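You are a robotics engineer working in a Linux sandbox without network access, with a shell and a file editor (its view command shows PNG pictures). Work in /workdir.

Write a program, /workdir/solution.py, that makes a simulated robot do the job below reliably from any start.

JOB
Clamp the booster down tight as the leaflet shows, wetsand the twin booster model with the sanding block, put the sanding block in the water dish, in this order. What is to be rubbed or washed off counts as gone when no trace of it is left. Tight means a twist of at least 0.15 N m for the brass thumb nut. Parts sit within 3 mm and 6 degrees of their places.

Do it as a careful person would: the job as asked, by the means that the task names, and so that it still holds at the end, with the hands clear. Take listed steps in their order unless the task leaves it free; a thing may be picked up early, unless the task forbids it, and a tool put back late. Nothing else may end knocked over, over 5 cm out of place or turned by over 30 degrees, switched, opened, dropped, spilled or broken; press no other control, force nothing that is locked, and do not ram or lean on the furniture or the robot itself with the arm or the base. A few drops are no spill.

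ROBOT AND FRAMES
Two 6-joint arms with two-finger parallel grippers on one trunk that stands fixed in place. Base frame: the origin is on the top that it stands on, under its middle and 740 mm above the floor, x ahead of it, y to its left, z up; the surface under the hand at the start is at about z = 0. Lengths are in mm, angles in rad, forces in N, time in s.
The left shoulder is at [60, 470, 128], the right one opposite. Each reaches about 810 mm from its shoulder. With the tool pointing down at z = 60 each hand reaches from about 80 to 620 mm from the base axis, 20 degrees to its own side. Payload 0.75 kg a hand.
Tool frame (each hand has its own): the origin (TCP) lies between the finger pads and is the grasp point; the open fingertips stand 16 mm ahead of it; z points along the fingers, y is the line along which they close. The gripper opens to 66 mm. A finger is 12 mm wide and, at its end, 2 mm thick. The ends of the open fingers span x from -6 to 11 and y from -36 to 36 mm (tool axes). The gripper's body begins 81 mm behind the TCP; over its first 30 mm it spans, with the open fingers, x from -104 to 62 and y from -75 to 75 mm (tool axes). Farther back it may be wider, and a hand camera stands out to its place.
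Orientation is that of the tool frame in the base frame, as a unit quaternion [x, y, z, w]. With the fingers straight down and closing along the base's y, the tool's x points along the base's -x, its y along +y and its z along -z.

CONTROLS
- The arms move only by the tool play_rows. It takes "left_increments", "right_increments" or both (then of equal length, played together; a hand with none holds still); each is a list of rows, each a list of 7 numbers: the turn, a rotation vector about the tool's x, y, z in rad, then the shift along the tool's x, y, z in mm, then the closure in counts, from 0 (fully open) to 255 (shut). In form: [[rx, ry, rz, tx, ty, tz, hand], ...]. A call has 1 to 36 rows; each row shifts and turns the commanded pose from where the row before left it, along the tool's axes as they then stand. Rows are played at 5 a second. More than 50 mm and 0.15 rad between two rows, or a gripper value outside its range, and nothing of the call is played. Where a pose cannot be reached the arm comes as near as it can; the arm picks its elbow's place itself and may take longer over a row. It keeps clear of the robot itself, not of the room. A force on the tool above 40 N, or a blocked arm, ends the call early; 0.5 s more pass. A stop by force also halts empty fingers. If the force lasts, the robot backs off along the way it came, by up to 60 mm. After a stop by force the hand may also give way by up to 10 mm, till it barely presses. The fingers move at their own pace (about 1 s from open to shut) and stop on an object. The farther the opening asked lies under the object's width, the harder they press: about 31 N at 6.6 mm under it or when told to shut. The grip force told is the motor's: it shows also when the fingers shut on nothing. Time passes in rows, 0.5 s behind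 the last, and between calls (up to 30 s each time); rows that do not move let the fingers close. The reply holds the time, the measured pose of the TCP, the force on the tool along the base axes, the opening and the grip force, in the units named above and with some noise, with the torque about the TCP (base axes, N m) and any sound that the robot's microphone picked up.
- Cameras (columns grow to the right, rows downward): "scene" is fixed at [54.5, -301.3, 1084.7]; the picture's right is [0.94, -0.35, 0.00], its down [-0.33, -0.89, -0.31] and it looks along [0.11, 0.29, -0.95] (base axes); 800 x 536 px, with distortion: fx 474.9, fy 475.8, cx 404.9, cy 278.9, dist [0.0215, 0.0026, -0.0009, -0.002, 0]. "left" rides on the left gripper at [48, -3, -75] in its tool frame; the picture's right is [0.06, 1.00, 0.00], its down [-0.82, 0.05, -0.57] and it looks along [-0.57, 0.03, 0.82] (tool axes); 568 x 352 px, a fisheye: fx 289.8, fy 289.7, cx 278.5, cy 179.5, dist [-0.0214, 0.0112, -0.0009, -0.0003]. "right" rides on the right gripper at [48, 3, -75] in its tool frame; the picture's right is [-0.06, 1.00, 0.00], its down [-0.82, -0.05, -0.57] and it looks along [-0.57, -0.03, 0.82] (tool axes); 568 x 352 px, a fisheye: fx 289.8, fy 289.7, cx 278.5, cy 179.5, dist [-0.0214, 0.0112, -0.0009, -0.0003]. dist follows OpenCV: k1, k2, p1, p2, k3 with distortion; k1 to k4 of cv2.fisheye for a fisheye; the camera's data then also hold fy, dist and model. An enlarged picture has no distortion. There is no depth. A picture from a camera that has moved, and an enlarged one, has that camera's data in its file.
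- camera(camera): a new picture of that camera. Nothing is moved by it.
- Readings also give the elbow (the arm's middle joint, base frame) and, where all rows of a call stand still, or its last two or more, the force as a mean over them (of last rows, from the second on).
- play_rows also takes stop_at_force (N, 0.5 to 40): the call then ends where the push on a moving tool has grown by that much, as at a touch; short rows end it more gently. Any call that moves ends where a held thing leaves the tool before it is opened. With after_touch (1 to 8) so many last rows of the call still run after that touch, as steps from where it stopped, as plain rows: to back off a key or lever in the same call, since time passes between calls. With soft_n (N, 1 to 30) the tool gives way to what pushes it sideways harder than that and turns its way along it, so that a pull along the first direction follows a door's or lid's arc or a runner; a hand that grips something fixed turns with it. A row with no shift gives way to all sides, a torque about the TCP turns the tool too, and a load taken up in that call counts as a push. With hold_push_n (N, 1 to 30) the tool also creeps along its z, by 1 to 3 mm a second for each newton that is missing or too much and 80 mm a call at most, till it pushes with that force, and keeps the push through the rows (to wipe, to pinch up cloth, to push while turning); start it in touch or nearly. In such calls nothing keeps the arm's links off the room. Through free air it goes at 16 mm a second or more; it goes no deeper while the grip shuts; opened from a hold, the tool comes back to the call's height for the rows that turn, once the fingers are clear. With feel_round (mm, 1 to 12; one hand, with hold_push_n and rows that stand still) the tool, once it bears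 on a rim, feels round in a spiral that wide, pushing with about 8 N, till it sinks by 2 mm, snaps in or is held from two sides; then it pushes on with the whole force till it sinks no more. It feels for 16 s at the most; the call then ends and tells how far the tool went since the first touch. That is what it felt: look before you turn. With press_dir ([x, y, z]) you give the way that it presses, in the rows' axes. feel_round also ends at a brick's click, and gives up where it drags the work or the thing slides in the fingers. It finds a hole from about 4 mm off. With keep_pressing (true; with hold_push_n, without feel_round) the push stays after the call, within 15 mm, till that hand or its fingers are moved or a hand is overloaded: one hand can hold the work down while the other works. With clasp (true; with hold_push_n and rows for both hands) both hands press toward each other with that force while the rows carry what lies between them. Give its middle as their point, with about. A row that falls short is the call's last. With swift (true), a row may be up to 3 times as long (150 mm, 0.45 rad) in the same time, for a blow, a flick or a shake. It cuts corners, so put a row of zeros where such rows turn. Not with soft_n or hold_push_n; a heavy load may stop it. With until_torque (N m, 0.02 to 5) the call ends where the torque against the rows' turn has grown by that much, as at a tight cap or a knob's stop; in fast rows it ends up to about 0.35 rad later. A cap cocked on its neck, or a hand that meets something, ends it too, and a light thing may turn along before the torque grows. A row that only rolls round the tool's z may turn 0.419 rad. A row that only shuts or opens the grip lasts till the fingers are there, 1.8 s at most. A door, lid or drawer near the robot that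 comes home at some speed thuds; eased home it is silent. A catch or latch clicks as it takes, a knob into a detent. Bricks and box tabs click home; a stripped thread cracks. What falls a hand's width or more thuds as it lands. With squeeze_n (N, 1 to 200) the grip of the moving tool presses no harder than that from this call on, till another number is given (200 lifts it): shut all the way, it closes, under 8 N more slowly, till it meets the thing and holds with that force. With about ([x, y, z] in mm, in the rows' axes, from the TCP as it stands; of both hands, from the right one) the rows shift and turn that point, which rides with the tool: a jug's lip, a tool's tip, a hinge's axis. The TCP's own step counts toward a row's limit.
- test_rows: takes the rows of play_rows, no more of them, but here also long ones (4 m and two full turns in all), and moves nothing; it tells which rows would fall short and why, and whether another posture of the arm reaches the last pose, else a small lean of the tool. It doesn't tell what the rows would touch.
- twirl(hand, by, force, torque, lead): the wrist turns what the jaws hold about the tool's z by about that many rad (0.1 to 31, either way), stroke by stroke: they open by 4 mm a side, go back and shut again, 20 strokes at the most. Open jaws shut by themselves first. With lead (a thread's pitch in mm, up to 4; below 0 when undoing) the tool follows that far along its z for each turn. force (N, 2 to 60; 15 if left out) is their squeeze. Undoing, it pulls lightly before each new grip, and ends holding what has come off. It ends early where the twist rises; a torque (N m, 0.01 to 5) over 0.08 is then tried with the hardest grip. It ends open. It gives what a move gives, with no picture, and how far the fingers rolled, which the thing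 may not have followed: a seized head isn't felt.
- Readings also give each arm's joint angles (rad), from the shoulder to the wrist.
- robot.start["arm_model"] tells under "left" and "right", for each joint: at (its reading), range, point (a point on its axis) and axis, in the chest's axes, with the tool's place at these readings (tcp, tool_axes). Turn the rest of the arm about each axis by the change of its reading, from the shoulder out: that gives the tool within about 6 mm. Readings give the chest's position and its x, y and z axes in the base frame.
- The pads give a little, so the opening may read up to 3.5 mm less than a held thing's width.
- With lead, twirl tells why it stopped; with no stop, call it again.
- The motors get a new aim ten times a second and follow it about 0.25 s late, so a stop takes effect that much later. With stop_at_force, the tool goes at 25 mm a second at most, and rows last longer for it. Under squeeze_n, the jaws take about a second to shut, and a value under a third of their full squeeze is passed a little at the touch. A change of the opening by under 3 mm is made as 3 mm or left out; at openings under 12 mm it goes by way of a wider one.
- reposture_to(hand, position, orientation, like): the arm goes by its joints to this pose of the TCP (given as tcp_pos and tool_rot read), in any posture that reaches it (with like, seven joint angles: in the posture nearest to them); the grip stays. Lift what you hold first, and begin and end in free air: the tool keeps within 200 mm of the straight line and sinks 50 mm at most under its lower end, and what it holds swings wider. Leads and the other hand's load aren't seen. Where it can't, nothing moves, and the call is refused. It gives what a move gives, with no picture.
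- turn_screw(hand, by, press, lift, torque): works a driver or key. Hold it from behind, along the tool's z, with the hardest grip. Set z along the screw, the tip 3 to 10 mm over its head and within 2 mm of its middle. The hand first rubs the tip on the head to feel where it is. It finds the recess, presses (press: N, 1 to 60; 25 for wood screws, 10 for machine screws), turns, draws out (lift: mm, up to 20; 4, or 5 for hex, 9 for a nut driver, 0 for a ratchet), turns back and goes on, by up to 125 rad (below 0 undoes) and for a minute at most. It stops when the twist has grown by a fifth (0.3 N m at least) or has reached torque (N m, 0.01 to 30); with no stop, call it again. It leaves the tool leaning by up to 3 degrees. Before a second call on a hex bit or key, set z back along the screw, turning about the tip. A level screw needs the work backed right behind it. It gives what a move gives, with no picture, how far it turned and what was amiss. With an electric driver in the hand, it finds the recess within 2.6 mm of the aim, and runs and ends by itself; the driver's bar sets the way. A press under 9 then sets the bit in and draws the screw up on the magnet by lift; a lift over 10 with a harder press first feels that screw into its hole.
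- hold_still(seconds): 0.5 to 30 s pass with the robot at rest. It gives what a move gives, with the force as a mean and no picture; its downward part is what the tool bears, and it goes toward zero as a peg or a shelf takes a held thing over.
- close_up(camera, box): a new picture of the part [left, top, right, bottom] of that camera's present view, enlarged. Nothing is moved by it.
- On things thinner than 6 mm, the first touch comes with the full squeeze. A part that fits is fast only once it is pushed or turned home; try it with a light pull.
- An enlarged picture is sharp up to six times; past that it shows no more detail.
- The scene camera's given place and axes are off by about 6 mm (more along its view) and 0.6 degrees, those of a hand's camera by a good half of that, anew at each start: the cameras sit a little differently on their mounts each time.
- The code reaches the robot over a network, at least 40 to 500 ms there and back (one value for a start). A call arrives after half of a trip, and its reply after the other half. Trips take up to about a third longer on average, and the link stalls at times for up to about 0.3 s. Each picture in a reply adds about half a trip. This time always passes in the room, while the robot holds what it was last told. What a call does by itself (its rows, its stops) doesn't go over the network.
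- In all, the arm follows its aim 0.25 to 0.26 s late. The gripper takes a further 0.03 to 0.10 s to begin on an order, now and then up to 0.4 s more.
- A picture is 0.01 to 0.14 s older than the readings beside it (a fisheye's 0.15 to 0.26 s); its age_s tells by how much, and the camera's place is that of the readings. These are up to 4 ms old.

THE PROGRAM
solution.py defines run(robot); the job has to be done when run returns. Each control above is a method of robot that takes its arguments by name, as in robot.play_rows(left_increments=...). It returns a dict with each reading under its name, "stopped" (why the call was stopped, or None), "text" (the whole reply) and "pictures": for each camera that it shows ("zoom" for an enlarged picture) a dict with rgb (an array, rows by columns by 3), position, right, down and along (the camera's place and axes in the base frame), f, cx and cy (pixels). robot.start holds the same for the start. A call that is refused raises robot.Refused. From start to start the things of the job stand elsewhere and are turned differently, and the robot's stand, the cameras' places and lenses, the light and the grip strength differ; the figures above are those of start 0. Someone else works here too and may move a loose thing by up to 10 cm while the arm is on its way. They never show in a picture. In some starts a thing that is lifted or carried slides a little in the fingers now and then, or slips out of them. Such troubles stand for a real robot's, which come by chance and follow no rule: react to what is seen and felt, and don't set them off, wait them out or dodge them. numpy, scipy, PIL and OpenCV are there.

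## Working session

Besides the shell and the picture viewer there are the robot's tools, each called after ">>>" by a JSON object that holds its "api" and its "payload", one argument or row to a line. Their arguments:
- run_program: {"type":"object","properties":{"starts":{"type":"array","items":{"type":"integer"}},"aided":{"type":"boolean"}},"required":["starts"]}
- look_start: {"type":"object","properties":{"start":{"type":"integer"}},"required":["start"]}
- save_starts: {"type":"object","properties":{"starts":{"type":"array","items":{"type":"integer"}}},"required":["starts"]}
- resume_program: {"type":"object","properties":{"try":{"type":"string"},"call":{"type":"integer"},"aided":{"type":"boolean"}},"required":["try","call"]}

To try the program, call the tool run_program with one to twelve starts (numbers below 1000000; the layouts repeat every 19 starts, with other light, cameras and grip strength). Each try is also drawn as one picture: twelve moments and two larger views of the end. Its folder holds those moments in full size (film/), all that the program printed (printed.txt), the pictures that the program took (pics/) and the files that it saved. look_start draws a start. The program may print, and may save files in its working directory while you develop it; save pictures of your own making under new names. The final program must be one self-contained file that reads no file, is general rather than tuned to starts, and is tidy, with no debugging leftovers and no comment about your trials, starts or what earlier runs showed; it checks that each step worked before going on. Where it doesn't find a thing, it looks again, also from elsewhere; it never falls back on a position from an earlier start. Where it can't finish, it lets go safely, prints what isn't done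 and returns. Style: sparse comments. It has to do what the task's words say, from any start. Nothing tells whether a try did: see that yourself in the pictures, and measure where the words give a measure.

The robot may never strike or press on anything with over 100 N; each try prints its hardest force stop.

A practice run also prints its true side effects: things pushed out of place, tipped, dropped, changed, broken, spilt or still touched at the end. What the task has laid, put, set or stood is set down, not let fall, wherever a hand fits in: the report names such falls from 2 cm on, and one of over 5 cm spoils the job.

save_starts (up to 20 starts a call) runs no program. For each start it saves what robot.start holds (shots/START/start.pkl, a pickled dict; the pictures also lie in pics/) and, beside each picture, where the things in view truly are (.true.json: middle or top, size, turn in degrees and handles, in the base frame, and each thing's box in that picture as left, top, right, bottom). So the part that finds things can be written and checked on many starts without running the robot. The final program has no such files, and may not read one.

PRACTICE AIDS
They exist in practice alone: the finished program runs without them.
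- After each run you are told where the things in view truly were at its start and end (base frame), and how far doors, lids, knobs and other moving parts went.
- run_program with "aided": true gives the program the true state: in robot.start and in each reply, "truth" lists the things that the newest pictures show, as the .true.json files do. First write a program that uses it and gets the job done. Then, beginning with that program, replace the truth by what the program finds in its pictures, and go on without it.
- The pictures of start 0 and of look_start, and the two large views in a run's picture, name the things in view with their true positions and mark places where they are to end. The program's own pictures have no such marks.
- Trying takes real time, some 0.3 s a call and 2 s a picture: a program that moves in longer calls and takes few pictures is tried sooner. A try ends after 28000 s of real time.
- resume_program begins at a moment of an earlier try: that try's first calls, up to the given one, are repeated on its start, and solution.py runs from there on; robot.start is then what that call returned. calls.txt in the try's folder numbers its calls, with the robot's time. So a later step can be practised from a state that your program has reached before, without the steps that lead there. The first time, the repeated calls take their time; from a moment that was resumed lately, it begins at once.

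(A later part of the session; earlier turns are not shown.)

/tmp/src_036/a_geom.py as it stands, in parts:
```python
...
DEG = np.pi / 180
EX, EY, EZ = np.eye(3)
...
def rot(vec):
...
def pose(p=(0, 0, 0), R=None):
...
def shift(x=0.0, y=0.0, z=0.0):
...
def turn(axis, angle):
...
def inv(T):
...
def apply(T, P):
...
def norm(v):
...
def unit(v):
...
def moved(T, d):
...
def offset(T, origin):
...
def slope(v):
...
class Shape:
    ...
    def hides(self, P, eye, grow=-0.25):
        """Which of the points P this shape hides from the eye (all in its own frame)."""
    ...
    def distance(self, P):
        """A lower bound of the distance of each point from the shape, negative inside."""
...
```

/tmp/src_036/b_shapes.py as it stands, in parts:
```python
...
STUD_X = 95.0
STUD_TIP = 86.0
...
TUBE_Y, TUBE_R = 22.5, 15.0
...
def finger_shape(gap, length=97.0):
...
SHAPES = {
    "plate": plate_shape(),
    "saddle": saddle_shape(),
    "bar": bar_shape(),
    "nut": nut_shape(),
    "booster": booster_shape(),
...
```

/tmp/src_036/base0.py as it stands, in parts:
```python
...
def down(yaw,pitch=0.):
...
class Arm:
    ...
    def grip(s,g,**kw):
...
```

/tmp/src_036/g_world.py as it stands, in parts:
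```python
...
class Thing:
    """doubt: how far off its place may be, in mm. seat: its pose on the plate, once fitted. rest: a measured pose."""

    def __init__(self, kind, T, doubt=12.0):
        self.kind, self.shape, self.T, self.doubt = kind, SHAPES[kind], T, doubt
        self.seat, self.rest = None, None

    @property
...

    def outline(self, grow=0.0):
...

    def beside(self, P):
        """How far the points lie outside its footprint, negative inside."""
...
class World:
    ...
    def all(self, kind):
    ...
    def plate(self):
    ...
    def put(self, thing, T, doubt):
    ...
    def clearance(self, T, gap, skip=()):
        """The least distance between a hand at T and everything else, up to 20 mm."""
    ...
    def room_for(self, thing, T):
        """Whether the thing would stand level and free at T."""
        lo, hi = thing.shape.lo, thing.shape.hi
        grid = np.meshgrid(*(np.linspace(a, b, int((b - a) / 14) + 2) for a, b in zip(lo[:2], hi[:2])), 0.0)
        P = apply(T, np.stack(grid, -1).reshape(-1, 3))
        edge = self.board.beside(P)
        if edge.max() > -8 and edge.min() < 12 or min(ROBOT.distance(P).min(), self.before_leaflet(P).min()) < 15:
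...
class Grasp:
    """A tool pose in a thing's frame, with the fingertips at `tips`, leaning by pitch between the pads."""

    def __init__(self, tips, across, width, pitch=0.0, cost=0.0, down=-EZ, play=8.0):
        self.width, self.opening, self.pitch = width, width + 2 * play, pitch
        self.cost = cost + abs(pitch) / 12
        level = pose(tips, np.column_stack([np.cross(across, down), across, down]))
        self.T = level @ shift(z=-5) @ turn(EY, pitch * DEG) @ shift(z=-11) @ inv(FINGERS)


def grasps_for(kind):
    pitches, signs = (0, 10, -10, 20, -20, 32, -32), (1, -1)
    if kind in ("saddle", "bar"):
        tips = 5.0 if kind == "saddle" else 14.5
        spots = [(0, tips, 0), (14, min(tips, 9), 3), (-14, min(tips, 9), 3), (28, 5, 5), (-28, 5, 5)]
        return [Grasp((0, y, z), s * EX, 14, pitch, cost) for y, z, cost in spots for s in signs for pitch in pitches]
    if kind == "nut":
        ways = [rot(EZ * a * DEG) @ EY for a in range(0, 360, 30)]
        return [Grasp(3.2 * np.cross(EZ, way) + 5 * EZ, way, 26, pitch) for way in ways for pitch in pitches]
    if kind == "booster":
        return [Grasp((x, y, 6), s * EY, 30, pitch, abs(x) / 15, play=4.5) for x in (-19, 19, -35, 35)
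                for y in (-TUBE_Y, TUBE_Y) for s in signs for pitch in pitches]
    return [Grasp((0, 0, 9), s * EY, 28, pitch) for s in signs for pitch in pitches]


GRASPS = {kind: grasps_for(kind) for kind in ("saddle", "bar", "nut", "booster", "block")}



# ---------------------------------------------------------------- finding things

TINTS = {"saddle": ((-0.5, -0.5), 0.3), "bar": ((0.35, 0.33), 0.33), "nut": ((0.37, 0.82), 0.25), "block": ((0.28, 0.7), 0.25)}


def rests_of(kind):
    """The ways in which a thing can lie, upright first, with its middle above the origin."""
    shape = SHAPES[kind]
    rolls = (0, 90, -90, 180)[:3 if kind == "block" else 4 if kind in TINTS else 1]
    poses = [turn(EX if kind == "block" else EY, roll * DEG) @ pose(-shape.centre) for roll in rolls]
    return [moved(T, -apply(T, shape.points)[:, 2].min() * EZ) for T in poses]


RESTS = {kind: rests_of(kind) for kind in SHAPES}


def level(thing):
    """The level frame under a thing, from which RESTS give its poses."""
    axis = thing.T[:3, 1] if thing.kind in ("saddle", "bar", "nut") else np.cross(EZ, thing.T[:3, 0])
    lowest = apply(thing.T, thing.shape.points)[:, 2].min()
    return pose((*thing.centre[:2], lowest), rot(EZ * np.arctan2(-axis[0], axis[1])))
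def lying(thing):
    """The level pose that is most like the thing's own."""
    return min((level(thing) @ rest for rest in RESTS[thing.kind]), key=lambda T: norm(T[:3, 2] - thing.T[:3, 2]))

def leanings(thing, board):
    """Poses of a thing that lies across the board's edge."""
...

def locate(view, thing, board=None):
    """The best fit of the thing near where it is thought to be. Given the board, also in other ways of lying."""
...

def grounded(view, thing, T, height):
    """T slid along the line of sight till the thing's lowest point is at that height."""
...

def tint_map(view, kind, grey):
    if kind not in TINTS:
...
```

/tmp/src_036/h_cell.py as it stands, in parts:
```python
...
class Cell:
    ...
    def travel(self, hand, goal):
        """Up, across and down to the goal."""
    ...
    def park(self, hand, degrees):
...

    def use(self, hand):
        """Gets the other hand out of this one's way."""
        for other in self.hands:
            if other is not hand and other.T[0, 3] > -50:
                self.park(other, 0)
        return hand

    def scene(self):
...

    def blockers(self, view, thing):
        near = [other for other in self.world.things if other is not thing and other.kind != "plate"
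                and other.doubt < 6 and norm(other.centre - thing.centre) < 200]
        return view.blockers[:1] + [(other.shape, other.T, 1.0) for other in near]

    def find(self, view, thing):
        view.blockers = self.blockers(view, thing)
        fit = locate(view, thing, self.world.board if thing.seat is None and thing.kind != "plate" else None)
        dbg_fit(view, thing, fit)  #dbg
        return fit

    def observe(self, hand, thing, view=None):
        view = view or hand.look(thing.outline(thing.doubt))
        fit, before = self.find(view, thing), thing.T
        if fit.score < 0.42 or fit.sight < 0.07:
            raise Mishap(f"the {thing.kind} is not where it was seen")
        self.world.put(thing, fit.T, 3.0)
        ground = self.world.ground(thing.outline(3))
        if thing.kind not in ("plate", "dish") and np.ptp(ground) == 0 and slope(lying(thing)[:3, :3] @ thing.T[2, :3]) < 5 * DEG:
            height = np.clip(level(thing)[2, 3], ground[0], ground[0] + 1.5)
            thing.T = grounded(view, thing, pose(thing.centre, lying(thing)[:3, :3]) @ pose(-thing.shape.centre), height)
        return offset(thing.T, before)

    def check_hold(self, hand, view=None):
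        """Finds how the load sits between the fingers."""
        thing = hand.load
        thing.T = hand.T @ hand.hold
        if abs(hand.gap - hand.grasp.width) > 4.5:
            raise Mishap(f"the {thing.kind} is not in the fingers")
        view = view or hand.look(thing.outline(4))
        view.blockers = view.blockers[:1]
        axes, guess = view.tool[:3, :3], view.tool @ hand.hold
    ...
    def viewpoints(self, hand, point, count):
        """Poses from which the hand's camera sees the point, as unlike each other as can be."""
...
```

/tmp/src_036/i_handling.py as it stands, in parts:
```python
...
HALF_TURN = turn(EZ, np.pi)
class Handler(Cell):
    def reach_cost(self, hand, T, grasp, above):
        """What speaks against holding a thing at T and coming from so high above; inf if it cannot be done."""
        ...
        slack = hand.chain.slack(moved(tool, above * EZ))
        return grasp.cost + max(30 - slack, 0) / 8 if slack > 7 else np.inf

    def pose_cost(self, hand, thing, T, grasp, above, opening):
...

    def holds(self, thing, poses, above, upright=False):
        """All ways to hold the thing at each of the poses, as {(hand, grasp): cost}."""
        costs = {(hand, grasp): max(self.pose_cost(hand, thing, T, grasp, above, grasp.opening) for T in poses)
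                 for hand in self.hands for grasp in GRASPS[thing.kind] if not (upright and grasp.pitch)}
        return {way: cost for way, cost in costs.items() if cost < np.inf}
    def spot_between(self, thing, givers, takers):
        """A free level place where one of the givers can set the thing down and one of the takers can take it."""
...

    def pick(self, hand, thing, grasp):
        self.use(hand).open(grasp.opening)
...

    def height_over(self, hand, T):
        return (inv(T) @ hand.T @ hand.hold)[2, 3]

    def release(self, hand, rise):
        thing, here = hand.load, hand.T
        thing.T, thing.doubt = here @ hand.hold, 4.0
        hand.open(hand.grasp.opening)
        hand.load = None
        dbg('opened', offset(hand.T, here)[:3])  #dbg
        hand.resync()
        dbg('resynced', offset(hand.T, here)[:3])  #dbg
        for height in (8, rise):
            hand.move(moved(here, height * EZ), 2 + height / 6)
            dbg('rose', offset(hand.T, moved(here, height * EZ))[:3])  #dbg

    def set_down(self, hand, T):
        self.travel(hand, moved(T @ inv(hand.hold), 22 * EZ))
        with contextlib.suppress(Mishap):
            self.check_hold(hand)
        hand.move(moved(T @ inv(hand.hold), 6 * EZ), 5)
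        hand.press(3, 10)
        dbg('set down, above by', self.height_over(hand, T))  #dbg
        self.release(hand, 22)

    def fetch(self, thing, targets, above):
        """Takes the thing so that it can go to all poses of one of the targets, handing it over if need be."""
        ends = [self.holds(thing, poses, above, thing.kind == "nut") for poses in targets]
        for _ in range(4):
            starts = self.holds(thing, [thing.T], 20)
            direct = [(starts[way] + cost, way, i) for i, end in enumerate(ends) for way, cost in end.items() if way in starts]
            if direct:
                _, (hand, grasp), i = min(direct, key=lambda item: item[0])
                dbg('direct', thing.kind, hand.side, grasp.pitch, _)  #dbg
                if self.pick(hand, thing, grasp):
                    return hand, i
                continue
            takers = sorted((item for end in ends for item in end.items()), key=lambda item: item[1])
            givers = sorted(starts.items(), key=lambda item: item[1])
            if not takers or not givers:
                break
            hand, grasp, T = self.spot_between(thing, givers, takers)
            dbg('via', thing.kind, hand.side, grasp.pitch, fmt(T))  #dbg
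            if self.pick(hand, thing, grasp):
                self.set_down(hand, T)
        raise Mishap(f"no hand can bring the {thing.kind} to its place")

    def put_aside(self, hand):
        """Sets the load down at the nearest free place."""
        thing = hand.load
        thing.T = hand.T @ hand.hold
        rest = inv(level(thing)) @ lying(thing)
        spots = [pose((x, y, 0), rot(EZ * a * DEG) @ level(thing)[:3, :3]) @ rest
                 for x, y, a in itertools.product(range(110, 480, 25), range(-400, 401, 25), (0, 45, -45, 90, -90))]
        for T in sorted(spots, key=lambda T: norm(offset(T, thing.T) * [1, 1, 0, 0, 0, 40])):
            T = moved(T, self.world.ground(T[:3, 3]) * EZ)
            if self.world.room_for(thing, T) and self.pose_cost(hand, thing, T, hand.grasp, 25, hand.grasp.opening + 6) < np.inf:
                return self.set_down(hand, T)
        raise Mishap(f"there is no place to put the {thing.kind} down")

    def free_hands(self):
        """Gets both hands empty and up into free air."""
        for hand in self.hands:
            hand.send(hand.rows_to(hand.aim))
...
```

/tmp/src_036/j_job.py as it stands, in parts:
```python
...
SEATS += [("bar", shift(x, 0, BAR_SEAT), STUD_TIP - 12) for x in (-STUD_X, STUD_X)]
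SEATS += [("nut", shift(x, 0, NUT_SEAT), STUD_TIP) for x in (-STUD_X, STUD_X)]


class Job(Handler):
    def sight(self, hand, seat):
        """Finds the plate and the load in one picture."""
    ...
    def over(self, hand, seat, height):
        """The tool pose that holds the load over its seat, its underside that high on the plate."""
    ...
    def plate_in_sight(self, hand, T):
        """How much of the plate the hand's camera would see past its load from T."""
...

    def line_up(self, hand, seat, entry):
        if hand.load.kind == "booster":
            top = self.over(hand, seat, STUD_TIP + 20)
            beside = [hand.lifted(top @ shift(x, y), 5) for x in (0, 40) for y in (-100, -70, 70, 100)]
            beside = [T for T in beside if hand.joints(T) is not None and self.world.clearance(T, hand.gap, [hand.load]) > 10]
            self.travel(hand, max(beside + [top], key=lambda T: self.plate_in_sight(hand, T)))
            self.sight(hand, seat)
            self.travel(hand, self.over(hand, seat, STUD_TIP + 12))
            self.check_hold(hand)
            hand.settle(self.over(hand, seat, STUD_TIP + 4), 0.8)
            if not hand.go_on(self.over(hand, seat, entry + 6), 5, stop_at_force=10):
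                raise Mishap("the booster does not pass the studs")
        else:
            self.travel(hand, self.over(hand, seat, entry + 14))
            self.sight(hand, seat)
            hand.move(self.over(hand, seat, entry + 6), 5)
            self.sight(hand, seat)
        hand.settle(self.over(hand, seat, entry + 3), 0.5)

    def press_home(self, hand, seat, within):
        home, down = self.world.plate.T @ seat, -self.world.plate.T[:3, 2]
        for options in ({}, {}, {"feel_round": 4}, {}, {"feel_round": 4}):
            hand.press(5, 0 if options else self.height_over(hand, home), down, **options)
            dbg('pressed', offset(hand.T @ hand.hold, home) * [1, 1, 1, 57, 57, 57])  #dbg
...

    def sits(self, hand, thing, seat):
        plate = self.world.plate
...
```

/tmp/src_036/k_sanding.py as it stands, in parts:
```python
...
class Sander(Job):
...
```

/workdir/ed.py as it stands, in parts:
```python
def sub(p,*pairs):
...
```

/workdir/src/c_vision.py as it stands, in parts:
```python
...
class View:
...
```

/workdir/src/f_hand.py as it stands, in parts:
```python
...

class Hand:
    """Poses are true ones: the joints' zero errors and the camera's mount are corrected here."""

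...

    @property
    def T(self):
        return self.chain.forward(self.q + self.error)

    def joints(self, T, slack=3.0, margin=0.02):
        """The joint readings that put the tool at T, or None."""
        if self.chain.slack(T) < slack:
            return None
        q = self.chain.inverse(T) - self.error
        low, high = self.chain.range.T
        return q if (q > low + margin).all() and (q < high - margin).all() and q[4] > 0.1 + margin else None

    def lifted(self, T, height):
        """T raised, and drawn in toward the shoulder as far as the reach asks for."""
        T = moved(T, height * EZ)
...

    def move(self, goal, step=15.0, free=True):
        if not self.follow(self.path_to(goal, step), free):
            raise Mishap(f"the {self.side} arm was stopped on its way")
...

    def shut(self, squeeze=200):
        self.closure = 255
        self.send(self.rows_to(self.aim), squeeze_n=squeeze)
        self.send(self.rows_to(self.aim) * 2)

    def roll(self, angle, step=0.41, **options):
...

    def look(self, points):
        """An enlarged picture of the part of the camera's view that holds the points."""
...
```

View /workdir/v/m.png

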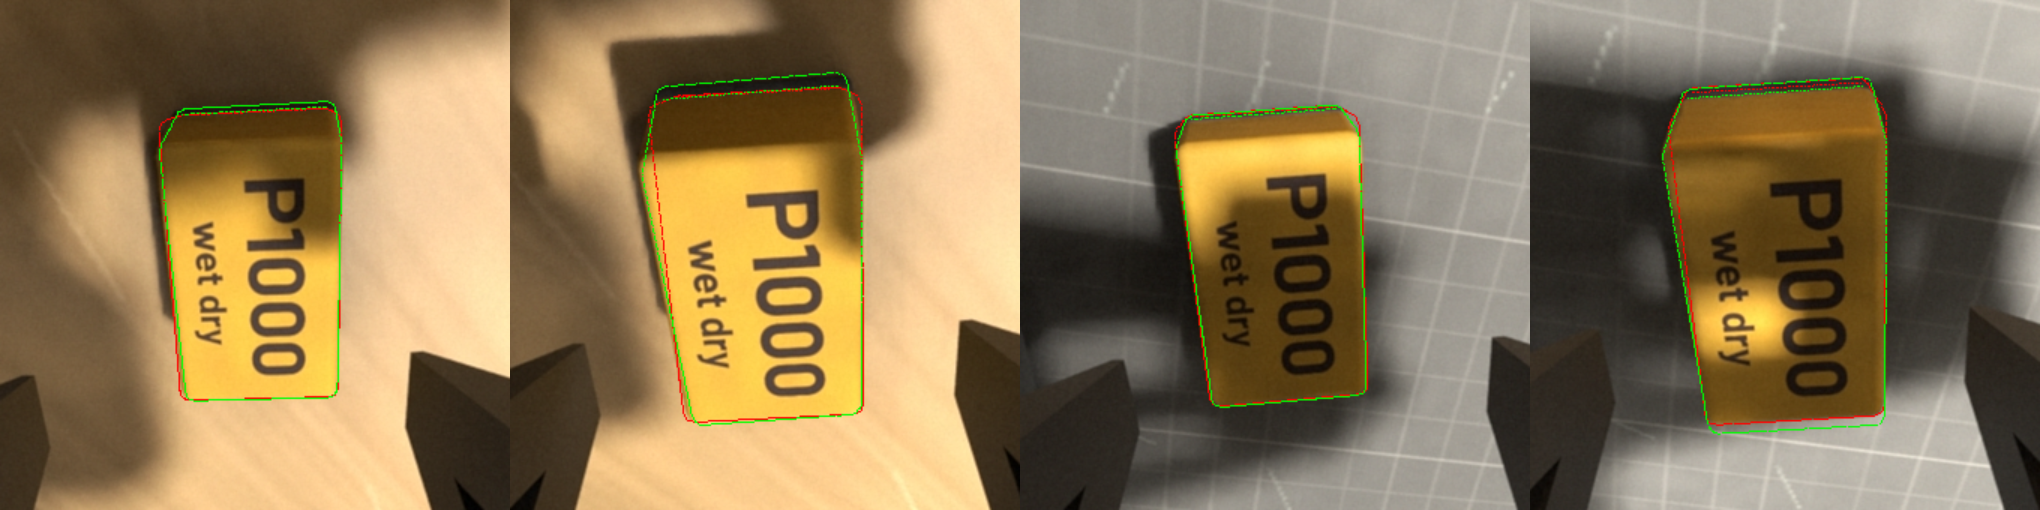

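```bash
cd /workdir && python - <<'E'
from ed import *
# ---- hand
block('f_hand.py','    @property\n    def rolled','    def look(self','''    @property
    def rolled(self):
        return -self.sign * self.q[5]

    def twist(self, count=1):
        """The torque against a clockwise roll, as a mean of so many readings."""
        readings = []
        for number in range(count):
            if number:
                self.send(self.rows_to(self.aim))
            readings.append(-self.read[:3, 2] @ self.reply[f"{self.side}_wrist_torque"])
        return np.mean(readings)

''')
sub('f_hand.py','''    def shut(self, squeeze=200):
        self.closure = 255
        self.send(self.rows_to(self.aim), squeeze_n=squeeze)
        self.send(self.rows_to(self.aim) * 2)
''','''    def shut(self):
        self.closure = 255
        self.send(self.rows_to(self.aim) * 3)
''',
'''class Hand:
''','''def hands_apart(A, gap_a, B, gap_b):
    """The least distance between two hands at the poses A and B."""
    distances = []
    for T, own, other in ((inv(A) @ B, gap_a, gap_b), (inv(B) @ A, gap_b, gap_a)):
        points = apply(T, hand_points(round(other)))
        distances += [BODY.distance(points).min(), finger_shape(round(own)).distance(apply(inv(FINGERS), points)).min()]
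    return min(distances)


class Hand:
''',
'''    def move(self, goal, step=15.0, free=True):
        if not self.follow(self.path_to(goal, step), free):''','''    def move(self, goal, step=15.0, free=True, **options):
        if not self.follow(self.path_to(goal, step), free, **options):''')
# ---- world
sub('g_world.py','        self.seat, self.rest = None, None\n','        self.seat, self.rest, self.turned = None, None, 0.0\n',
'''        self.cost = cost + abs(pitch) / 12
''','''        self.cost, self.upright = cost + abs(pitch) / 12, down[2] < 0
''')
block('g_world.py','def grasps_for','GRASPS =','''def grasps_for(kind):
    """Grasps from above for each way in which the thing can lie."""
    signs, holds = (1, -1), []

    def add(tips, across, width, **options):
        holds.extend(Grasp(tips, s * across, width, pitch, **options) for s in signs for pitch in (0, 10, -10, 20, -20, 32, -32))

    if kind in ("saddle", "bar"):
        tips, middle, height = (5.0, 10.5, 21) if kind == "saddle" else (14.5, 17, 10)
        for y, z, cost in [(0, tips, 0), (14, min(tips, 9), 3), (-14, min(tips, 9), 3), (28, 5, 5), (-28, 5, 5)]:
            add((0, y, z), EX, 14, cost=cost)
        add((0, 0, 17), EX, 14, down=EZ)
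        for s in signs:
            add((3 * s, 0, middle), EZ, height, down=s * EX)
    elif kind == "nut":
        for way in (rot(EZ * a * DEG) @ EY for a in range(0, 180, 30)):
            add((0, 0, 5), way, 26, aside=3.2)
            add((0, 0, 13), way, 26, down=EZ)
        for s in signs:
            add((7 * s, 0, 8), EZ, 16, down=s * EX)
    elif kind == "booster":
        for x, y in itertools.product((-19, 19, -35, 35), (-TUBE_Y, TUBE_Y)):
            add((x, y, 6), EY, 30, cost=abs(x) / 15, play=4.5)
    else:
        add((0, 0, 9), EY, 28)
        add((0, 0, 17), EX, 47, down=EZ, play=7)
        for s in signs:
            add((0, 6 * s, 12), EX, 47, down=s * EY, play=7)
            add((0, 0, 12), EZ, 24, down=s * EX)
    return holds


''')
sub('g_world.py','down=-EZ, play=8.0):','down=-EZ, play=8.0, aside=0.0):',
'self.T = level @ shift(z=-5) @ turn','self.T = level @ shift(aside, 0, -5) @ turn')
E
python - <<'E'
import sys;sys.path.insert(0,'/workdir')
from dev import *
print(SHAPES['block'].lo,SHAPES['block'].hi, {k:len(v) for k,v in GRASPS.items()})
for g in GRASPS['nut'][:8:7]: print(g.T.round(1))
E
grep -n "def block_shape" -A8 src/b_shapes.py
```

```text
[-22.  -13.6   0. ] [22.  13.6 23.9] {'saddle': 112, 'bar': 112, 'nut': 196, 'booster': 112, 'block': 84}
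[[-1.  0.  0.  0.]
 [ 0.  1.  0.  0.]
 [ 0.  0. -1. 21.]
 [ 0.  0.  0.  1.]]
[[ 1.  0.  0.  0.]
 [ 0. -1.  0.  0.]
 [ 0.  0. -1. 21.]
 [ 0.  0.  0.  1.]]
63:def block_shape():
64-    half, ways = np.array([22, 13.6]), [(1, 0), (0.707, 0.707), (0, 1)]
65-    s = Shape().rounded([(*((half - 1.5 + np.multiply(way, radius)) * signs), z) for way in ways
66-                         for signs in itertools.product((-1, 1), repeat=2) for radius, z in ((1.5, 0), (1.5, 22.5), (0.6, 23.9))])
67-    ring = np.c_[half * [(1, 1), (-1, 1), (-1, -1), (1, -1)], [4.3] * 4]
68-    for a, b in zip(ring, np.roll(ring, -1, 0)):
69-        s.edge(a + 1.5 * unit(b - a), b - 1.5 * unit(b - a), np.cross(b - a, EZ), np.cross(b - a, EZ))
70-    return s.done()
71-
```

```bash
cd /workdir && python - <<'E'
from ed import *
sub('g_world.py','add((0, 0, 17), EX, 47, down=EZ, play=7)','add((0, 0, 17), EX, 44, down=EZ)','add((0, 6 * s, 12), EX, 47, down=s * EY, play=7)','add((0, 6 * s, 12), EX, 44, down=s * EY)',
'add((0, 0, 12), EZ, 24, down=s * EX)','add((-8 * s, 0, 12), EZ, 24, down=s * EX)')
block('g_world.py','    rolls = (0, 90, -90, 180)','    return [moved(T, -apply','''    rolls = [(EY, 0), (EY, 90), (EY, -90), (EY, 180), (EX, 90), (EX, -90)][:6 if kind == "block" else 4 if kind in TINTS else 1]
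    poses = [turn(axis, roll * DEG) @ pose(-shape.centre) for axis, roll in rolls]
''')
sub('g_world.py','''    axis = thing.T[:3, 1] if thing.kind in ("saddle", "bar", "nut") else np.cross(EZ, thing.T[:3, 0])
''','''    axis = thing.T[:3, 1] if abs(thing.T[2, 1]) < 0.7 else np.cross(EZ, thing.T[:3, 0])
''')
block('g_world.py','def locate(','def grounded','''def paper_miss(view, T):
    """How badly the block's yellow body and black paper match the picture at T."""
    spots = itertools.product(np.linspace(-18, 18, 6), np.linspace(-10, 10, 4), (2, 9, 15, 21))
    faces = np.array([np.where(np.arange(3) == axis, bound, spot) for spot in spots for axis in range(3)
                      for bound in (SHAPES["block"].lo, SHAPES["block"].hi)])
    P = np.unique(faces, axis=0)
    P = P[~SHAPES["block"].hides(P, apply(inv(T), view.T[:3, 3]))]
    yellow, paper = tones(sample(view.smooth, view.pixels(apply(T, P))[None]))[0, :, 2] > 0.42, P[:, 2] < 4
    return (~yellow & ~paper).sum() / ((~paper).sum() + 30) + (yellow & paper).sum() / (paper.sum() + 6)


def locate(view, thing, board=None):
    """The best fit of the thing near where it is thought to be. Given the board, also in other ways of lying."""
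    doubt = thing.doubt + 2
    prior = belief((10, 10, min(doubt, 6)), (5, 5, 6)) if thing.rest is None else belief((10, 10, 1.5), (0.25, 0.25, 6))

    def match(T):
        round_about = thing.kind in ("nut", "dish") and abs(T[2, 2]) > 0.7
        degrees = 0 if round_about else 90 if thing.kind in ("nut", "block") and T is not thing.T else min(doubt / 2, 9)
        starts = sweep(view, thing.shape, turned(T, degrees, 4 if thing.kind in TINTS else 2), doubt)
        return best_fit(view, thing.shape, starts, prior, thing.rest) if starts else Fit(T)

    def merit(fit):
        return fit.score - (0.6 * paper_miss(view, fit.T) if thing.kind == "block" else 0)

    best = match(thing.T)
    if board and merit(best) < 0.78:
        others = [level(thing) @ rest for rest in RESTS[thing.kind]]
        fits = [match(T) for T in others if T[2, :3] @ thing.T[2, :3] < 0.7] + [match(T) for T in leanings(thing, board)]
        best = max([best] + fits, key=lambda fit: merit(fit) + 0.08 * (fit.T[2, 2] > 0.7) + 0.04 * (fit is best))
    return best


''')
sub('g_world.py','key=lambda T: norm(T[:3, 2] - thing.T[:3, 2]))','key=lambda T: norm(T[2, :3] - thing.T[2, :3]))')
sub('g_world.py','''def tint_map(''','''def laid_flat(view, thing, height):
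    return grounded(view, thing, pose(thing.centre, lying(thing)[:3, :3]) @ pose(-thing.shape.centre), height)


def tint_map(''')
block('h_cell.py','    def blockers(','    def check_hold','''    def blockers(self, view, thing):
        near = [other for other in self.world.things if other is not thing and other.kind != "plate"
                and other.doubt < 6 and norm(other.centre - thing.centre) < 200]
        fingers = [(finger_shape(round(hand.gap)), thing.T @ inv(hand.hold) @ FINGERS, 1.5) for hand in self.hands if hand.load is thing]
        return view.blockers[:1] + fingers + [(other.shape, other.T, 1.0) for other in near]

    def find(self, view, thing):
        view.blockers = self.blockers(view, thing)
        loose = thing.seat is None and thing.kind != "plate" and all(hand.load is not thing for hand in self.hands)
        fit = locate(view, thing, self.world.board if loose else None)
        dbg_fit(view, thing, fit)  #dbg
        return fit

    def observe(self, hand, thing, view=None):
        """Finds the thing with the hand's camera, and tells how far it is from where it was thought to be."""
        view = view or hand.look(thing.outline(thing.doubt))
        fit, before = self.find(view, thing), thing.T
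        if fit.score < 0.42 or fit.sight < 0.04:
            raise Mishap(f"the {thing.kind} is not where it was seen")
        self.world.put(thing, fit.T, 3.0)
        ground = self.world.ground(thing.outline(3))
        if thing.kind in GRASPS and np.ptp(ground) == 0 and level(thing)[2, 3] < ground[0] + 8:
            if slope(lying(thing)[:3, :3] @ thing.T[2, :3]) > 5 * DEG:
                flat = laid_flat(view, thing, ground[0])
                again = best_fit(view, thing.shape, [flat], belief((10, 10, 1.5), (0.5, 0.5, 6)), flat)
                thing.T = again.T if again.score > fit.score - 0.15 else fit.T
            if slope(lying(thing)[:3, :3] @ thing.T[2, :3]) < 5 * DEG:
                thing.T = laid_flat(view, thing, np.clip(level(thing)[2, 3], ground[0], ground[0] + 1.5))
        return offset(thing.T, before)

''')
# ---- handling
sub('i_handling.py','''        return grasp.cost + max(30 - slack, 0) / 8 if slack > 7 else np.inf''','''        return grasp.cost + max(30 - slack, 0) / 8 if slack > 7 and slope(-tool[:3, 2]) < 37 * DEG else np.inf''',
'def holds(self, thing, poses, above, upright=False):','def holds(self, thing, poses, above, straight=False):',
'if not (upright and grasp.pitch)}','if not (straight and grasp.pitch)}')
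block('i_handling.py','    def pick(self','    def height_over','''    def grip(self, hand, thing, grasp):
        """Shuts the fingers on the thing. False where it turns out to lie so that the grasp cannot be had."""
        self.use(hand).open(grasp.opening)
        for _ in range(3):
            self.travel(hand, hand.lifted(thing.T @ grasp.T, 55))
            change = self.observe(hand, thing)
            if self.pose_cost(hand, thing, thing.T, grasp, 20, grasp.opening) == np.inf:
                return False
            if norm(change[:3]) < 12:
                break
        hand.move(moved(thing.T @ grasp.T, 30 * EZ))
        self.observe(hand, thing)
        if self.reach_cost(hand, thing.T, grasp, 0) == np.inf:
            return False
        goal = thing.T @ grasp.T
        hand.move(moved(goal, 20 * EZ), 5)
        hand.settle(moved(goal, 20 * EZ), 1.0)
        if not hand.go_on(moved(goal, 2 * EZ), 4, stop_at_force=12):
            raise Mishap(f"the fingers met something beside the {thing.kind}")
        for _ in range(2):
            if hand.T[2, 3] > goal[2, 3] + 1.5:
                hand.go_on(moved(hand.T, (goal[2, 3] + 0.8 - hand.T[2, 3]) * EZ), 2)
        hand.shut()
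        dbg('shut', hand.gap, hand.reply[hand.side + '_grip_force'], offset(hand.T, goal)[:3])  #dbg
        hand.grasp, hand.hold = grasp, inv(grasp.T)
        return True

    def pick(self, hand, thing, grasp):
        if not self.grip(hand, thing, grasp):
            return False
        hand.load = thing
        hand.move(moved(hand.T, 20 * EZ), 7)
        hand.move(hand.lifted(hand.T, 30))
        self.check_hold(hand)
        return True

''')
block('i_handling.py','    def release(self','    def fetch(self','''    def release(self, hand, rise):
        here = hand.T
        if hand.load:
            hand.load.T, hand.load.doubt = here @ hand.hold, 4.0
        hand.open(hand.grasp.opening)
        hand.load = None
        dbg('opened', offset(hand.T, here)[:3])  #dbg
        hand.resync()
        dbg('resynced', offset(hand.T, here)[:3])  #dbg
        for height in (8, rise):
            hand.move(moved(here, height * EZ), 2 + height / 6)
            dbg('rose', offset(hand.T, moved(here, height * EZ))[:3])  #dbg

    def set_down(self, hand, T):
        hand.load.seat = None
        self.travel(hand, moved(T @ inv(hand.hold), 22 * EZ))
        with contextlib.suppress(Mishap):
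            self.check_hold(hand)
        hand.move(moved(T @ inv(hand.hold), 6 * EZ), 5)
        hand.press(3, 10)
        dbg('set down, above by', self.height_over(hand, T))  #dbg
        self.release(hand, 22)

    def meeting(self, thing, givers):
        """One of the givers, the other hand's upright grasp, and a pose in mid-air where both can hold the thing."""
        pairs = []
        for ((giver, first), cost), second in itertools.product(givers, (g for g in GRASPS[thing.kind] if g.upright)):
            room = hands_apart(first.T, first.opening, second.T, second.opening)
            if room > 3 and -0.75 < first.T[:3, 2] @ second.T[:3, 2]:
                pairs.append((cost + second.cost + max(14 - room, 0), giver, first, second))
        spots = np.array(list(itertools.product((220, 270, 320), range(-160, 161, 80), (185,))))
        spots = spots[np.argsort(-self.world.plate.beside(spots))]
        for _, giver, first, second in sorted(pairs, key=lambda item: item[0]):
            up, out = unit(-first.T[:3, 2] - second.T[:3, 2]), giver.sign * unit(second.T[:3, 2] - first.T[:3, 2])
            for spot, angle in itertools.product(spots, (0, 20, -20)):
                T = pose(spot, rot(EZ * angle * DEG) @ [np.cross(out, up), out, up]) @ pose(-thing.shape.centre)
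                ways = [(hand, T @ grasp.T @ shift(z=-back)) for back in (0, 100)
                        for hand, grasp in ((giver, first), (self.other(giver), second))]
                joints = [hand.joints(tool, 30, 0.3) for hand, tool in ways]
                if all(q is not None and abs(q[3]) < 1.0 for q in joints) and all(
                        self.world.clearance(tool, FULL_OPENING, [thing]) > 15 for _, tool in ways):
                    dbg('meeting', thing.kind, giver.side, first.pitch, second.pitch, second.T[:3, 3], round(_, 1), spot, angle, np.array(joints).round(1).tolist())  #dbg
                    return giver, first, second, T
        raise Mishap(f"the hands cannot turn the {thing.kind} upright")

    def turn_upright(self, thing, givers):
        """One hand holds the thing up, the other takes it by its top and sets it down."""
        giver, first, second, T = self.meeting(thing, givers)
        if not self.pick(giver, thing, first):
            return
        taker = self.other(giver)
        taker.open(second.opening)
        self.travel(giver, T @ first.T)
        self.check_hold(giver)
        thing.doubt = 10.0
        self.travel(taker, thing.T @ second.T @ shift(z=-100))
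        try:
            for back in (55, 32):
                taker.move(thing.T @ second.T @ shift(z=-back), 10)
                self.observe(taker, thing)
            for back in (16, 0):
                taker.move(thing.T @ second.T @ shift(z=-back), 3, stop_at_force=15)
                dbg('taker', offset(taker.T, thing.T @ second.T @ shift(z=-back)) * [1, 1, 1, 57, 57, 57])  #dbg
            taker.shut()
            dbg('taken', taker.gap, taker.force, giver.gap, giver.force)  #dbg
            if abs(taker.gap - second.width) > 4.5:
                raise Mishap(f"the {thing.kind} was not handed over")
            giver.load, taker.load, taker.grasp, taker.hold = None, thing, second, inv(second.T)
        finally:
            hand, grasp = (taker, second) if giver.load else (giver, first)
            hand.open(grasp.opening)
            hand.move(hand.T @ shift(z=-100), 8)
            self.park(hand, 0)
        self.check_hold(taker)
        self.put_aside(taker)

''')
block('i_handling.py','    def fetch(self','    def free_hands','''    def fetch(self, thing, targets, above):
        """Takes the thing so that it can go to all poses of one of the targets, handing it over if need be."""
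        ends = [self.holds(thing, poses, above, thing.kind == "nut") for poses in targets]
        for _ in range(6):
            starts = self.holds(thing, [thing.T], 20)
            direct = [(starts[way] + cost, way, i) for i, end in enumerate(ends) for way, cost in end.items() if way in starts]
            takers = sorted((item for end in ends for item in end.items()), key=lambda item: item[1])
            givers = sorted(starts.items(), key=lambda item: item[1])
            if not takers or not givers:
                break
            if direct:
                _, (hand, grasp), i = min(direct, key=lambda item: item[0])
                dbg('direct', thing.kind, hand.side, grasp.pitch, _)  #dbg
                if self.pick(hand, thing, grasp):
                    return hand, i
            elif thing.T[2, 2] < 0.7:
                self.turn_upright(thing, givers)
            else:
                hand, grasp, T = self.spot_between(thing, givers, takers)
                dbg('via', thing.kind, hand.side, grasp.pitch, fmt(T))  #dbg
                if self.pick(hand, thing, grasp):
                    self.set_down(hand, T)
        raise Mishap(f"no hand can bring the {thing.kind} to its place")

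    def put_aside(self, hand):
        """Sets the load down at the nearest free place."""
        thing, grasp = hand.load, hand.grasp
        rest = min(RESTS[thing.kind], key=lambda T: (T @ grasp.T)[2, 2])
        spots = [pose((x, y, 0), rot(EZ * a * DEG)) @ rest
                 for x, y, a in itertools.product(range(110, 480, 25), range(-400, 401, 25), range(0, 360, 45))]
        here = hand.T @ hand.hold
        for T in sorted(spots, key=lambda T: norm(offset(T, here) * [1, 1, 0, 40, 40, 40])):
            T = moved(T, self.world.ground(T[:3, 3]) * EZ)
            if self.world.room_for(thing, T) and self.pose_cost(hand, thing, T, grasp, 25, grasp.opening + 6) < grasp.cost + 2:
                return self.set_down(hand, T)
        raise Mishap(f"there is no place to put the {thing.kind} down")

''')
sub('h_cell.py','''        for other in self.hands:
            if other is not hand and other.T[0, 3] > -50:
                self.park(other, 0)
        return hand
''','''        if self.other(hand).T[0, 3] > -50:
            self.park(self.other(hand), 0)
        return hand
''','''    def use(self, hand):''','''    def other(self, hand):
        return self.hands[hand is self.hands[0]]

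    def use(self, hand):''')
block('g_world.py','        lo, hi = thing.shape.lo, thing.shape.hi\n        grid','        edge = self.board.beside(P)','''        sides = (np.linspace(a, b, int((b - a) / 14) + 2) for a, b in zip(thing.shape.lo, thing.shape.hi))
        P = apply(T, np.stack(np.meshgrid(*sides), -1).reshape(-1, 3))
''')
E
grep -n "def beside" -A5 src/g_world.py;  grep -n "def outline" -A4 src/g_world.py
```

```text
23:    def beside(self, P):
24-        """How far the points lie outside its footprint, negative inside."""
25-        out = np.abs(apply(inv(self.T), P) - self.shape.centre)[..., :2] - (self.shape.hi - self.shape.centre)[:2]
26-        return norm(np.maximum(out, 0)) + np.minimum(out.max(-1), 0)
27-
28-
19:    def outline(self, grow=0.0):
20-        grow = np.array([grow, grow, 0])
21-        return apply(self.T, list(itertools.product(*zip(self.shape.lo - grow, self.shape.hi + grow))))
22-
23-    def beside(self, P):
```

```bash
cd /workdir && python - <<'E'
from ed import *
block('g_world.py','    def outline(self','ROBOT =','''    @property
    def across(self):
        """Which of its axes lie about level."""
        return np.arange(3) != np.abs(self.T[2, :3]).argmax()

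    def outline(self, grow=0.0):
        return apply(self.T, list(itertools.product(*zip(self.shape.lo - grow * self.across, self.shape.hi + grow * self.across))))

    def beside(self, P):
        """How far the points lie outside its footprint, negative inside."""
        out = (np.abs(apply(inv(self.T), P) - self.shape.centre) - self.shape.hi + self.shape.centre)[..., self.across]
        return norm(np.maximum(out, 0)) + np.minimum(out.max(-1), 0)


''')
block('g_world.py','    spots = itertools.product(np.linspace(-18','    yellow, paper =','''    P = BLOCK_SKIN[~SHAPES["block"].hides(BLOCK_SKIN, apply(inv(T), view.T[:3, 3]))]
''')
sub('g_world.py','''RESTS = {kind: rests_of(kind) for kind in SHAPES}
''','''RESTS = {kind: rests_of(kind) for kind in SHAPES}
BLOCK_SKIN = np.array([p for p in itertools.product((-22, -18, -9, 0, 9, 18, 22), (-13.6, -10, -3, 3, 10, 13.6), (0, 2, 9, 15, 21, 23.9))
                       if (abs(p[0]) > 20) + (abs(p[1]) > 12) + (abs(p[2] - 12) > 11) == 1])
''',
'''    """doubt: how far off its place may be, in mm. seat: its pose on the plate, once fitted. rest: a measured pose."""''',
'''    """doubt: how far off its place may be, in mm. seat: its pose on the plate. rest: a measured pose. turned: of a nut."""''')
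sub('j_job.py','''NUT_SEAT), STUD_TIP) for x in (-STUD_X, STUD_X)]
''','''NUT_SEAT), STUD_TIP) for x in (-STUD_X, STUD_X)]
ROLL = 2.4
TIGHT = 0.22
''')
block('j_job.py','    def line_up(','    def press_home','''    def line_up(self, hand, seat, entry):
        """Brings the load just over the place where it enters. If it slips from here on, it may fall into its seat."""
        if hand.load.kind == "booster":
            top = self.over(hand, seat, STUD_TIP + 20)
            beside = [hand.lifted(top @ shift(x, y), 5) for x in (0, 40) for y in (-100, -70, 70, 100)]
            beside = [T for T in beside if hand.joints(T) is not None and self.world.clearance(T, hand.gap, [hand.load]) > 10]
            self.travel(hand, max(beside + [top], key=lambda T: self.plate_in_sight(hand, T)))
            self.sight(hand, seat)
            self.travel(hand, self.over(hand, seat, STUD_TIP + 12))
            hand.load.seat = seat
            self.check_hold(hand)
            hand.settle(self.over(hand, seat, STUD_TIP + 4), 0.8)
            if not hand.go_on(self.over(hand, seat, entry + 6), 5, stop_at_force=10):
                raise Mishap("the booster does not pass the studs")
        else:
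            self.travel(hand, self.over(hand, seat, entry + 14))
            hand.load.seat = seat
            self.sight(hand, seat)
            hand.move(self.over(hand, seat, entry + 6), 5)
            self.sight(hand, seat)
        hand.settle(self.over(hand, seat, entry + 3), 0.5)

''')
block('j_job.py','    def sits(',None,'''    def look_at_seat(self, hand, thing, turns=(0,)):
        """The fit of the thing on or over its seat, and whether it is in its place."""
        plate = self.world.plate
        thing.T = plate.T @ thing.seat
        view = hand.look(thing.outline(6 if len(turns) == 1 else 30))
        view.blockers = self.blockers(view, thing) + [(plate.shape, plate.T, 0.5)]
        starts = [thing.T @ shift(x, y, z) for x, y in ((0, 0), (2, 0), (-2, 0), (0, 2), (0, -2)) for z in (0, 6)]
        fit = best_fit(view, thing.shape, starts, belief((2, 2, 3), 1), thing.T)
        if len(turns) > 1 and fit.score < 0.6:
            starts = sweep(view, thing.shape, [thing.T @ shift(z=z) @ turn(EZ, a * DEG) for a in turns for z in (0, 7, 14)], 5)
            fit = max(fit, best_fit(view, thing.shape, starts or [thing.T], belief(3, 6)), key=lambda fit: fit.score)
        miss = offset(inv(plate.T) @ fit.T, thing.seat)
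        dbg_fit(view, thing, fit, 'seat', miss * [1, 1, 1, 57, 57, 57])  #dbg
        near = norm(miss[:2]) < 5 and (thing.kind == "nut" or miss[2] < 6 and norm(miss[3:]) < 6 * DEG)
        return fit, near and fit.score > (0.35 if thing.kind == "nut" else 0.45)

    def sits(self, thing, hand=None):
        """Whether the thing is in its place, in doubt seen from several sides. If it is not, it counts as loose."""
        if hand and self.look_at_seat(hand, thing)[1]:
            return True
        point, fits = (self.world.plate.T @ thing.seat)[:3, 3], []
        hand = self.use(hand or self.hands[int(point[1] < 0)])
        for goal in self.viewpoints(hand, point, 3):
            self.travel(hand, goal)
            with contextlib.suppress(Mishap):
                self.observe(hand, self.world.plate)
            fit, good = self.look_at_seat(hand, thing, range(-90, 90, 5))
            if good:
                return True
            fits.append(fit)
        best = max(fits, key=lambda fit: fit.score)
        thing.seat, thing.T = None, best.T
        if best.score < 0.55:
            raise Mishap(f"the {thing.kind} is not in its place")
        return False

    def stroke_nut(self, hand, nut, angle, **options):
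        """Rolls the wrist by up to that angle, after taking a new grip if it is near its end."""
        way = np.sign(angle)
        if way * hand.rolled > ROLL - 0.3:
            hand.open(hand.grasp.opening - 4)
            hand.roll(-way * ROLL - hand.rolled)
            drop = hand.T[2, 3] - (self.world.plate.T @ nut.seat @ hand.grasp.T)[2, 3] - 2
            if abs(drop) > 1:
                hand.go_on(moved(hand.T, -0.7 * drop * EZ), 3)
            hand.shut()
        if abs(hand.gap - hand.grasp.width) > 3:
            raise Mishap("the nut is not between the fingers")
        if nut.turned < 4 and way > 0:
            options.update(hand.pressing(2, -EZ))
        before = hand.rolled
        done = hand.roll(way * min(abs(angle), ROLL - way * before), **options)
        nut.turned += hand.rolled - before
        dbg('nut', round(nut.turned, 1), 'at', hand.T[:3, 3], 'f', hand.force, 'twist %.2f' % hand.twist(), hand.gap)  #dbg
        return done

    def tighten(self, hand, nut):
        """Turns the nut down, in smaller steps as its twist rises. If it jams at the start, it is backed off."""
        idle, twist, last = [0.04], 0.0, nut.turned + 64
        for _ in range(70):
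            step = 0.35 if twist > 0.08 else 1.4 if nut.turned > 27 else 2 * ROLL
            stopped = not self.stroke_nut(hand, nut, step, until_torque=0.3) and "torque" in (hand.reply["stopped"] or "")
            twist = hand.twist(3 if twist > 0.08 else 1) - np.median(idle)
            if stopped or twist > TIGHT:
                if nut.turned > 24:
                    return
                while nut.turned > -2 and self.stroke_nut(hand, nut, -2 * ROLL):
                    twist = 0.0
            elif nut.turned < 27:
                idle.append(hand.twist())
            if nut.turned > last:
                break
        raise Mishap("the nut does not get tight")

    def bring(self, kind, seat, entry):
        """Puts the nearest loose thing of the kind on the seat, and gives it and the hand that still grips it."""
        thing = min((t for t in self.world.all(kind) if t.seat is None), key=lambda t: norm(t.centre - self.world.plate.centre))
        seats = [seat, seat @ HALF_TURN]
        hand, i = self.fetch(thing, [[self.world.plate.T @ s] for s in seats], STUD_TIP + 14 - seat[2, 3])
        self.line_up(hand, seats[i], entry)
        self.press_home(hand, seats[i], 13 if kind == "nut" else 4.3)
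        return thing, hand

    def grip_again(self, nut):
        ways = self.holds(nut, [nut.T], 20, straight=True)
        hand, grasp = min(ways, key=ways.get)
        if not self.grip(hand, nut, grasp):
            raise Mishap("no hand reaches the nut on its stud")
        return hand

    def fit(self, kind, seat, entry):
        """Fits a thing on the seat, going on from where an earlier attempt has left it."""
        thing = next((t for t in self.world.all(kind) if t.seat is not None and norm(offset(t.seat, seat)[:3]) < 1), None)
        if not thing or not self.sits(thing):
            thing, hand = self.bring(kind, seat, entry)
        elif kind == "nut":
            hand = self.grip_again(thing)
        else:
            return
        if kind == "nut":
            hand.load = None
            self.tighten(hand, thing)
        self.release(hand, 45)
        if not self.sits(thing, hand):
            self.fit(kind, seat, entry)
''')
E
grep -n "quiet" src/*.py
```

```text
src/y_dbg.py:12:        if not getattr(hand, 'quiet', 0): dbg(hand.side[0], {k: v for k, v in options.items() if k != 'press_dir'}, 'at', hand.T[:3, 3], 'f', hand.force, 'gap', hand.gap, ' '.join(extra)[:330])
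```

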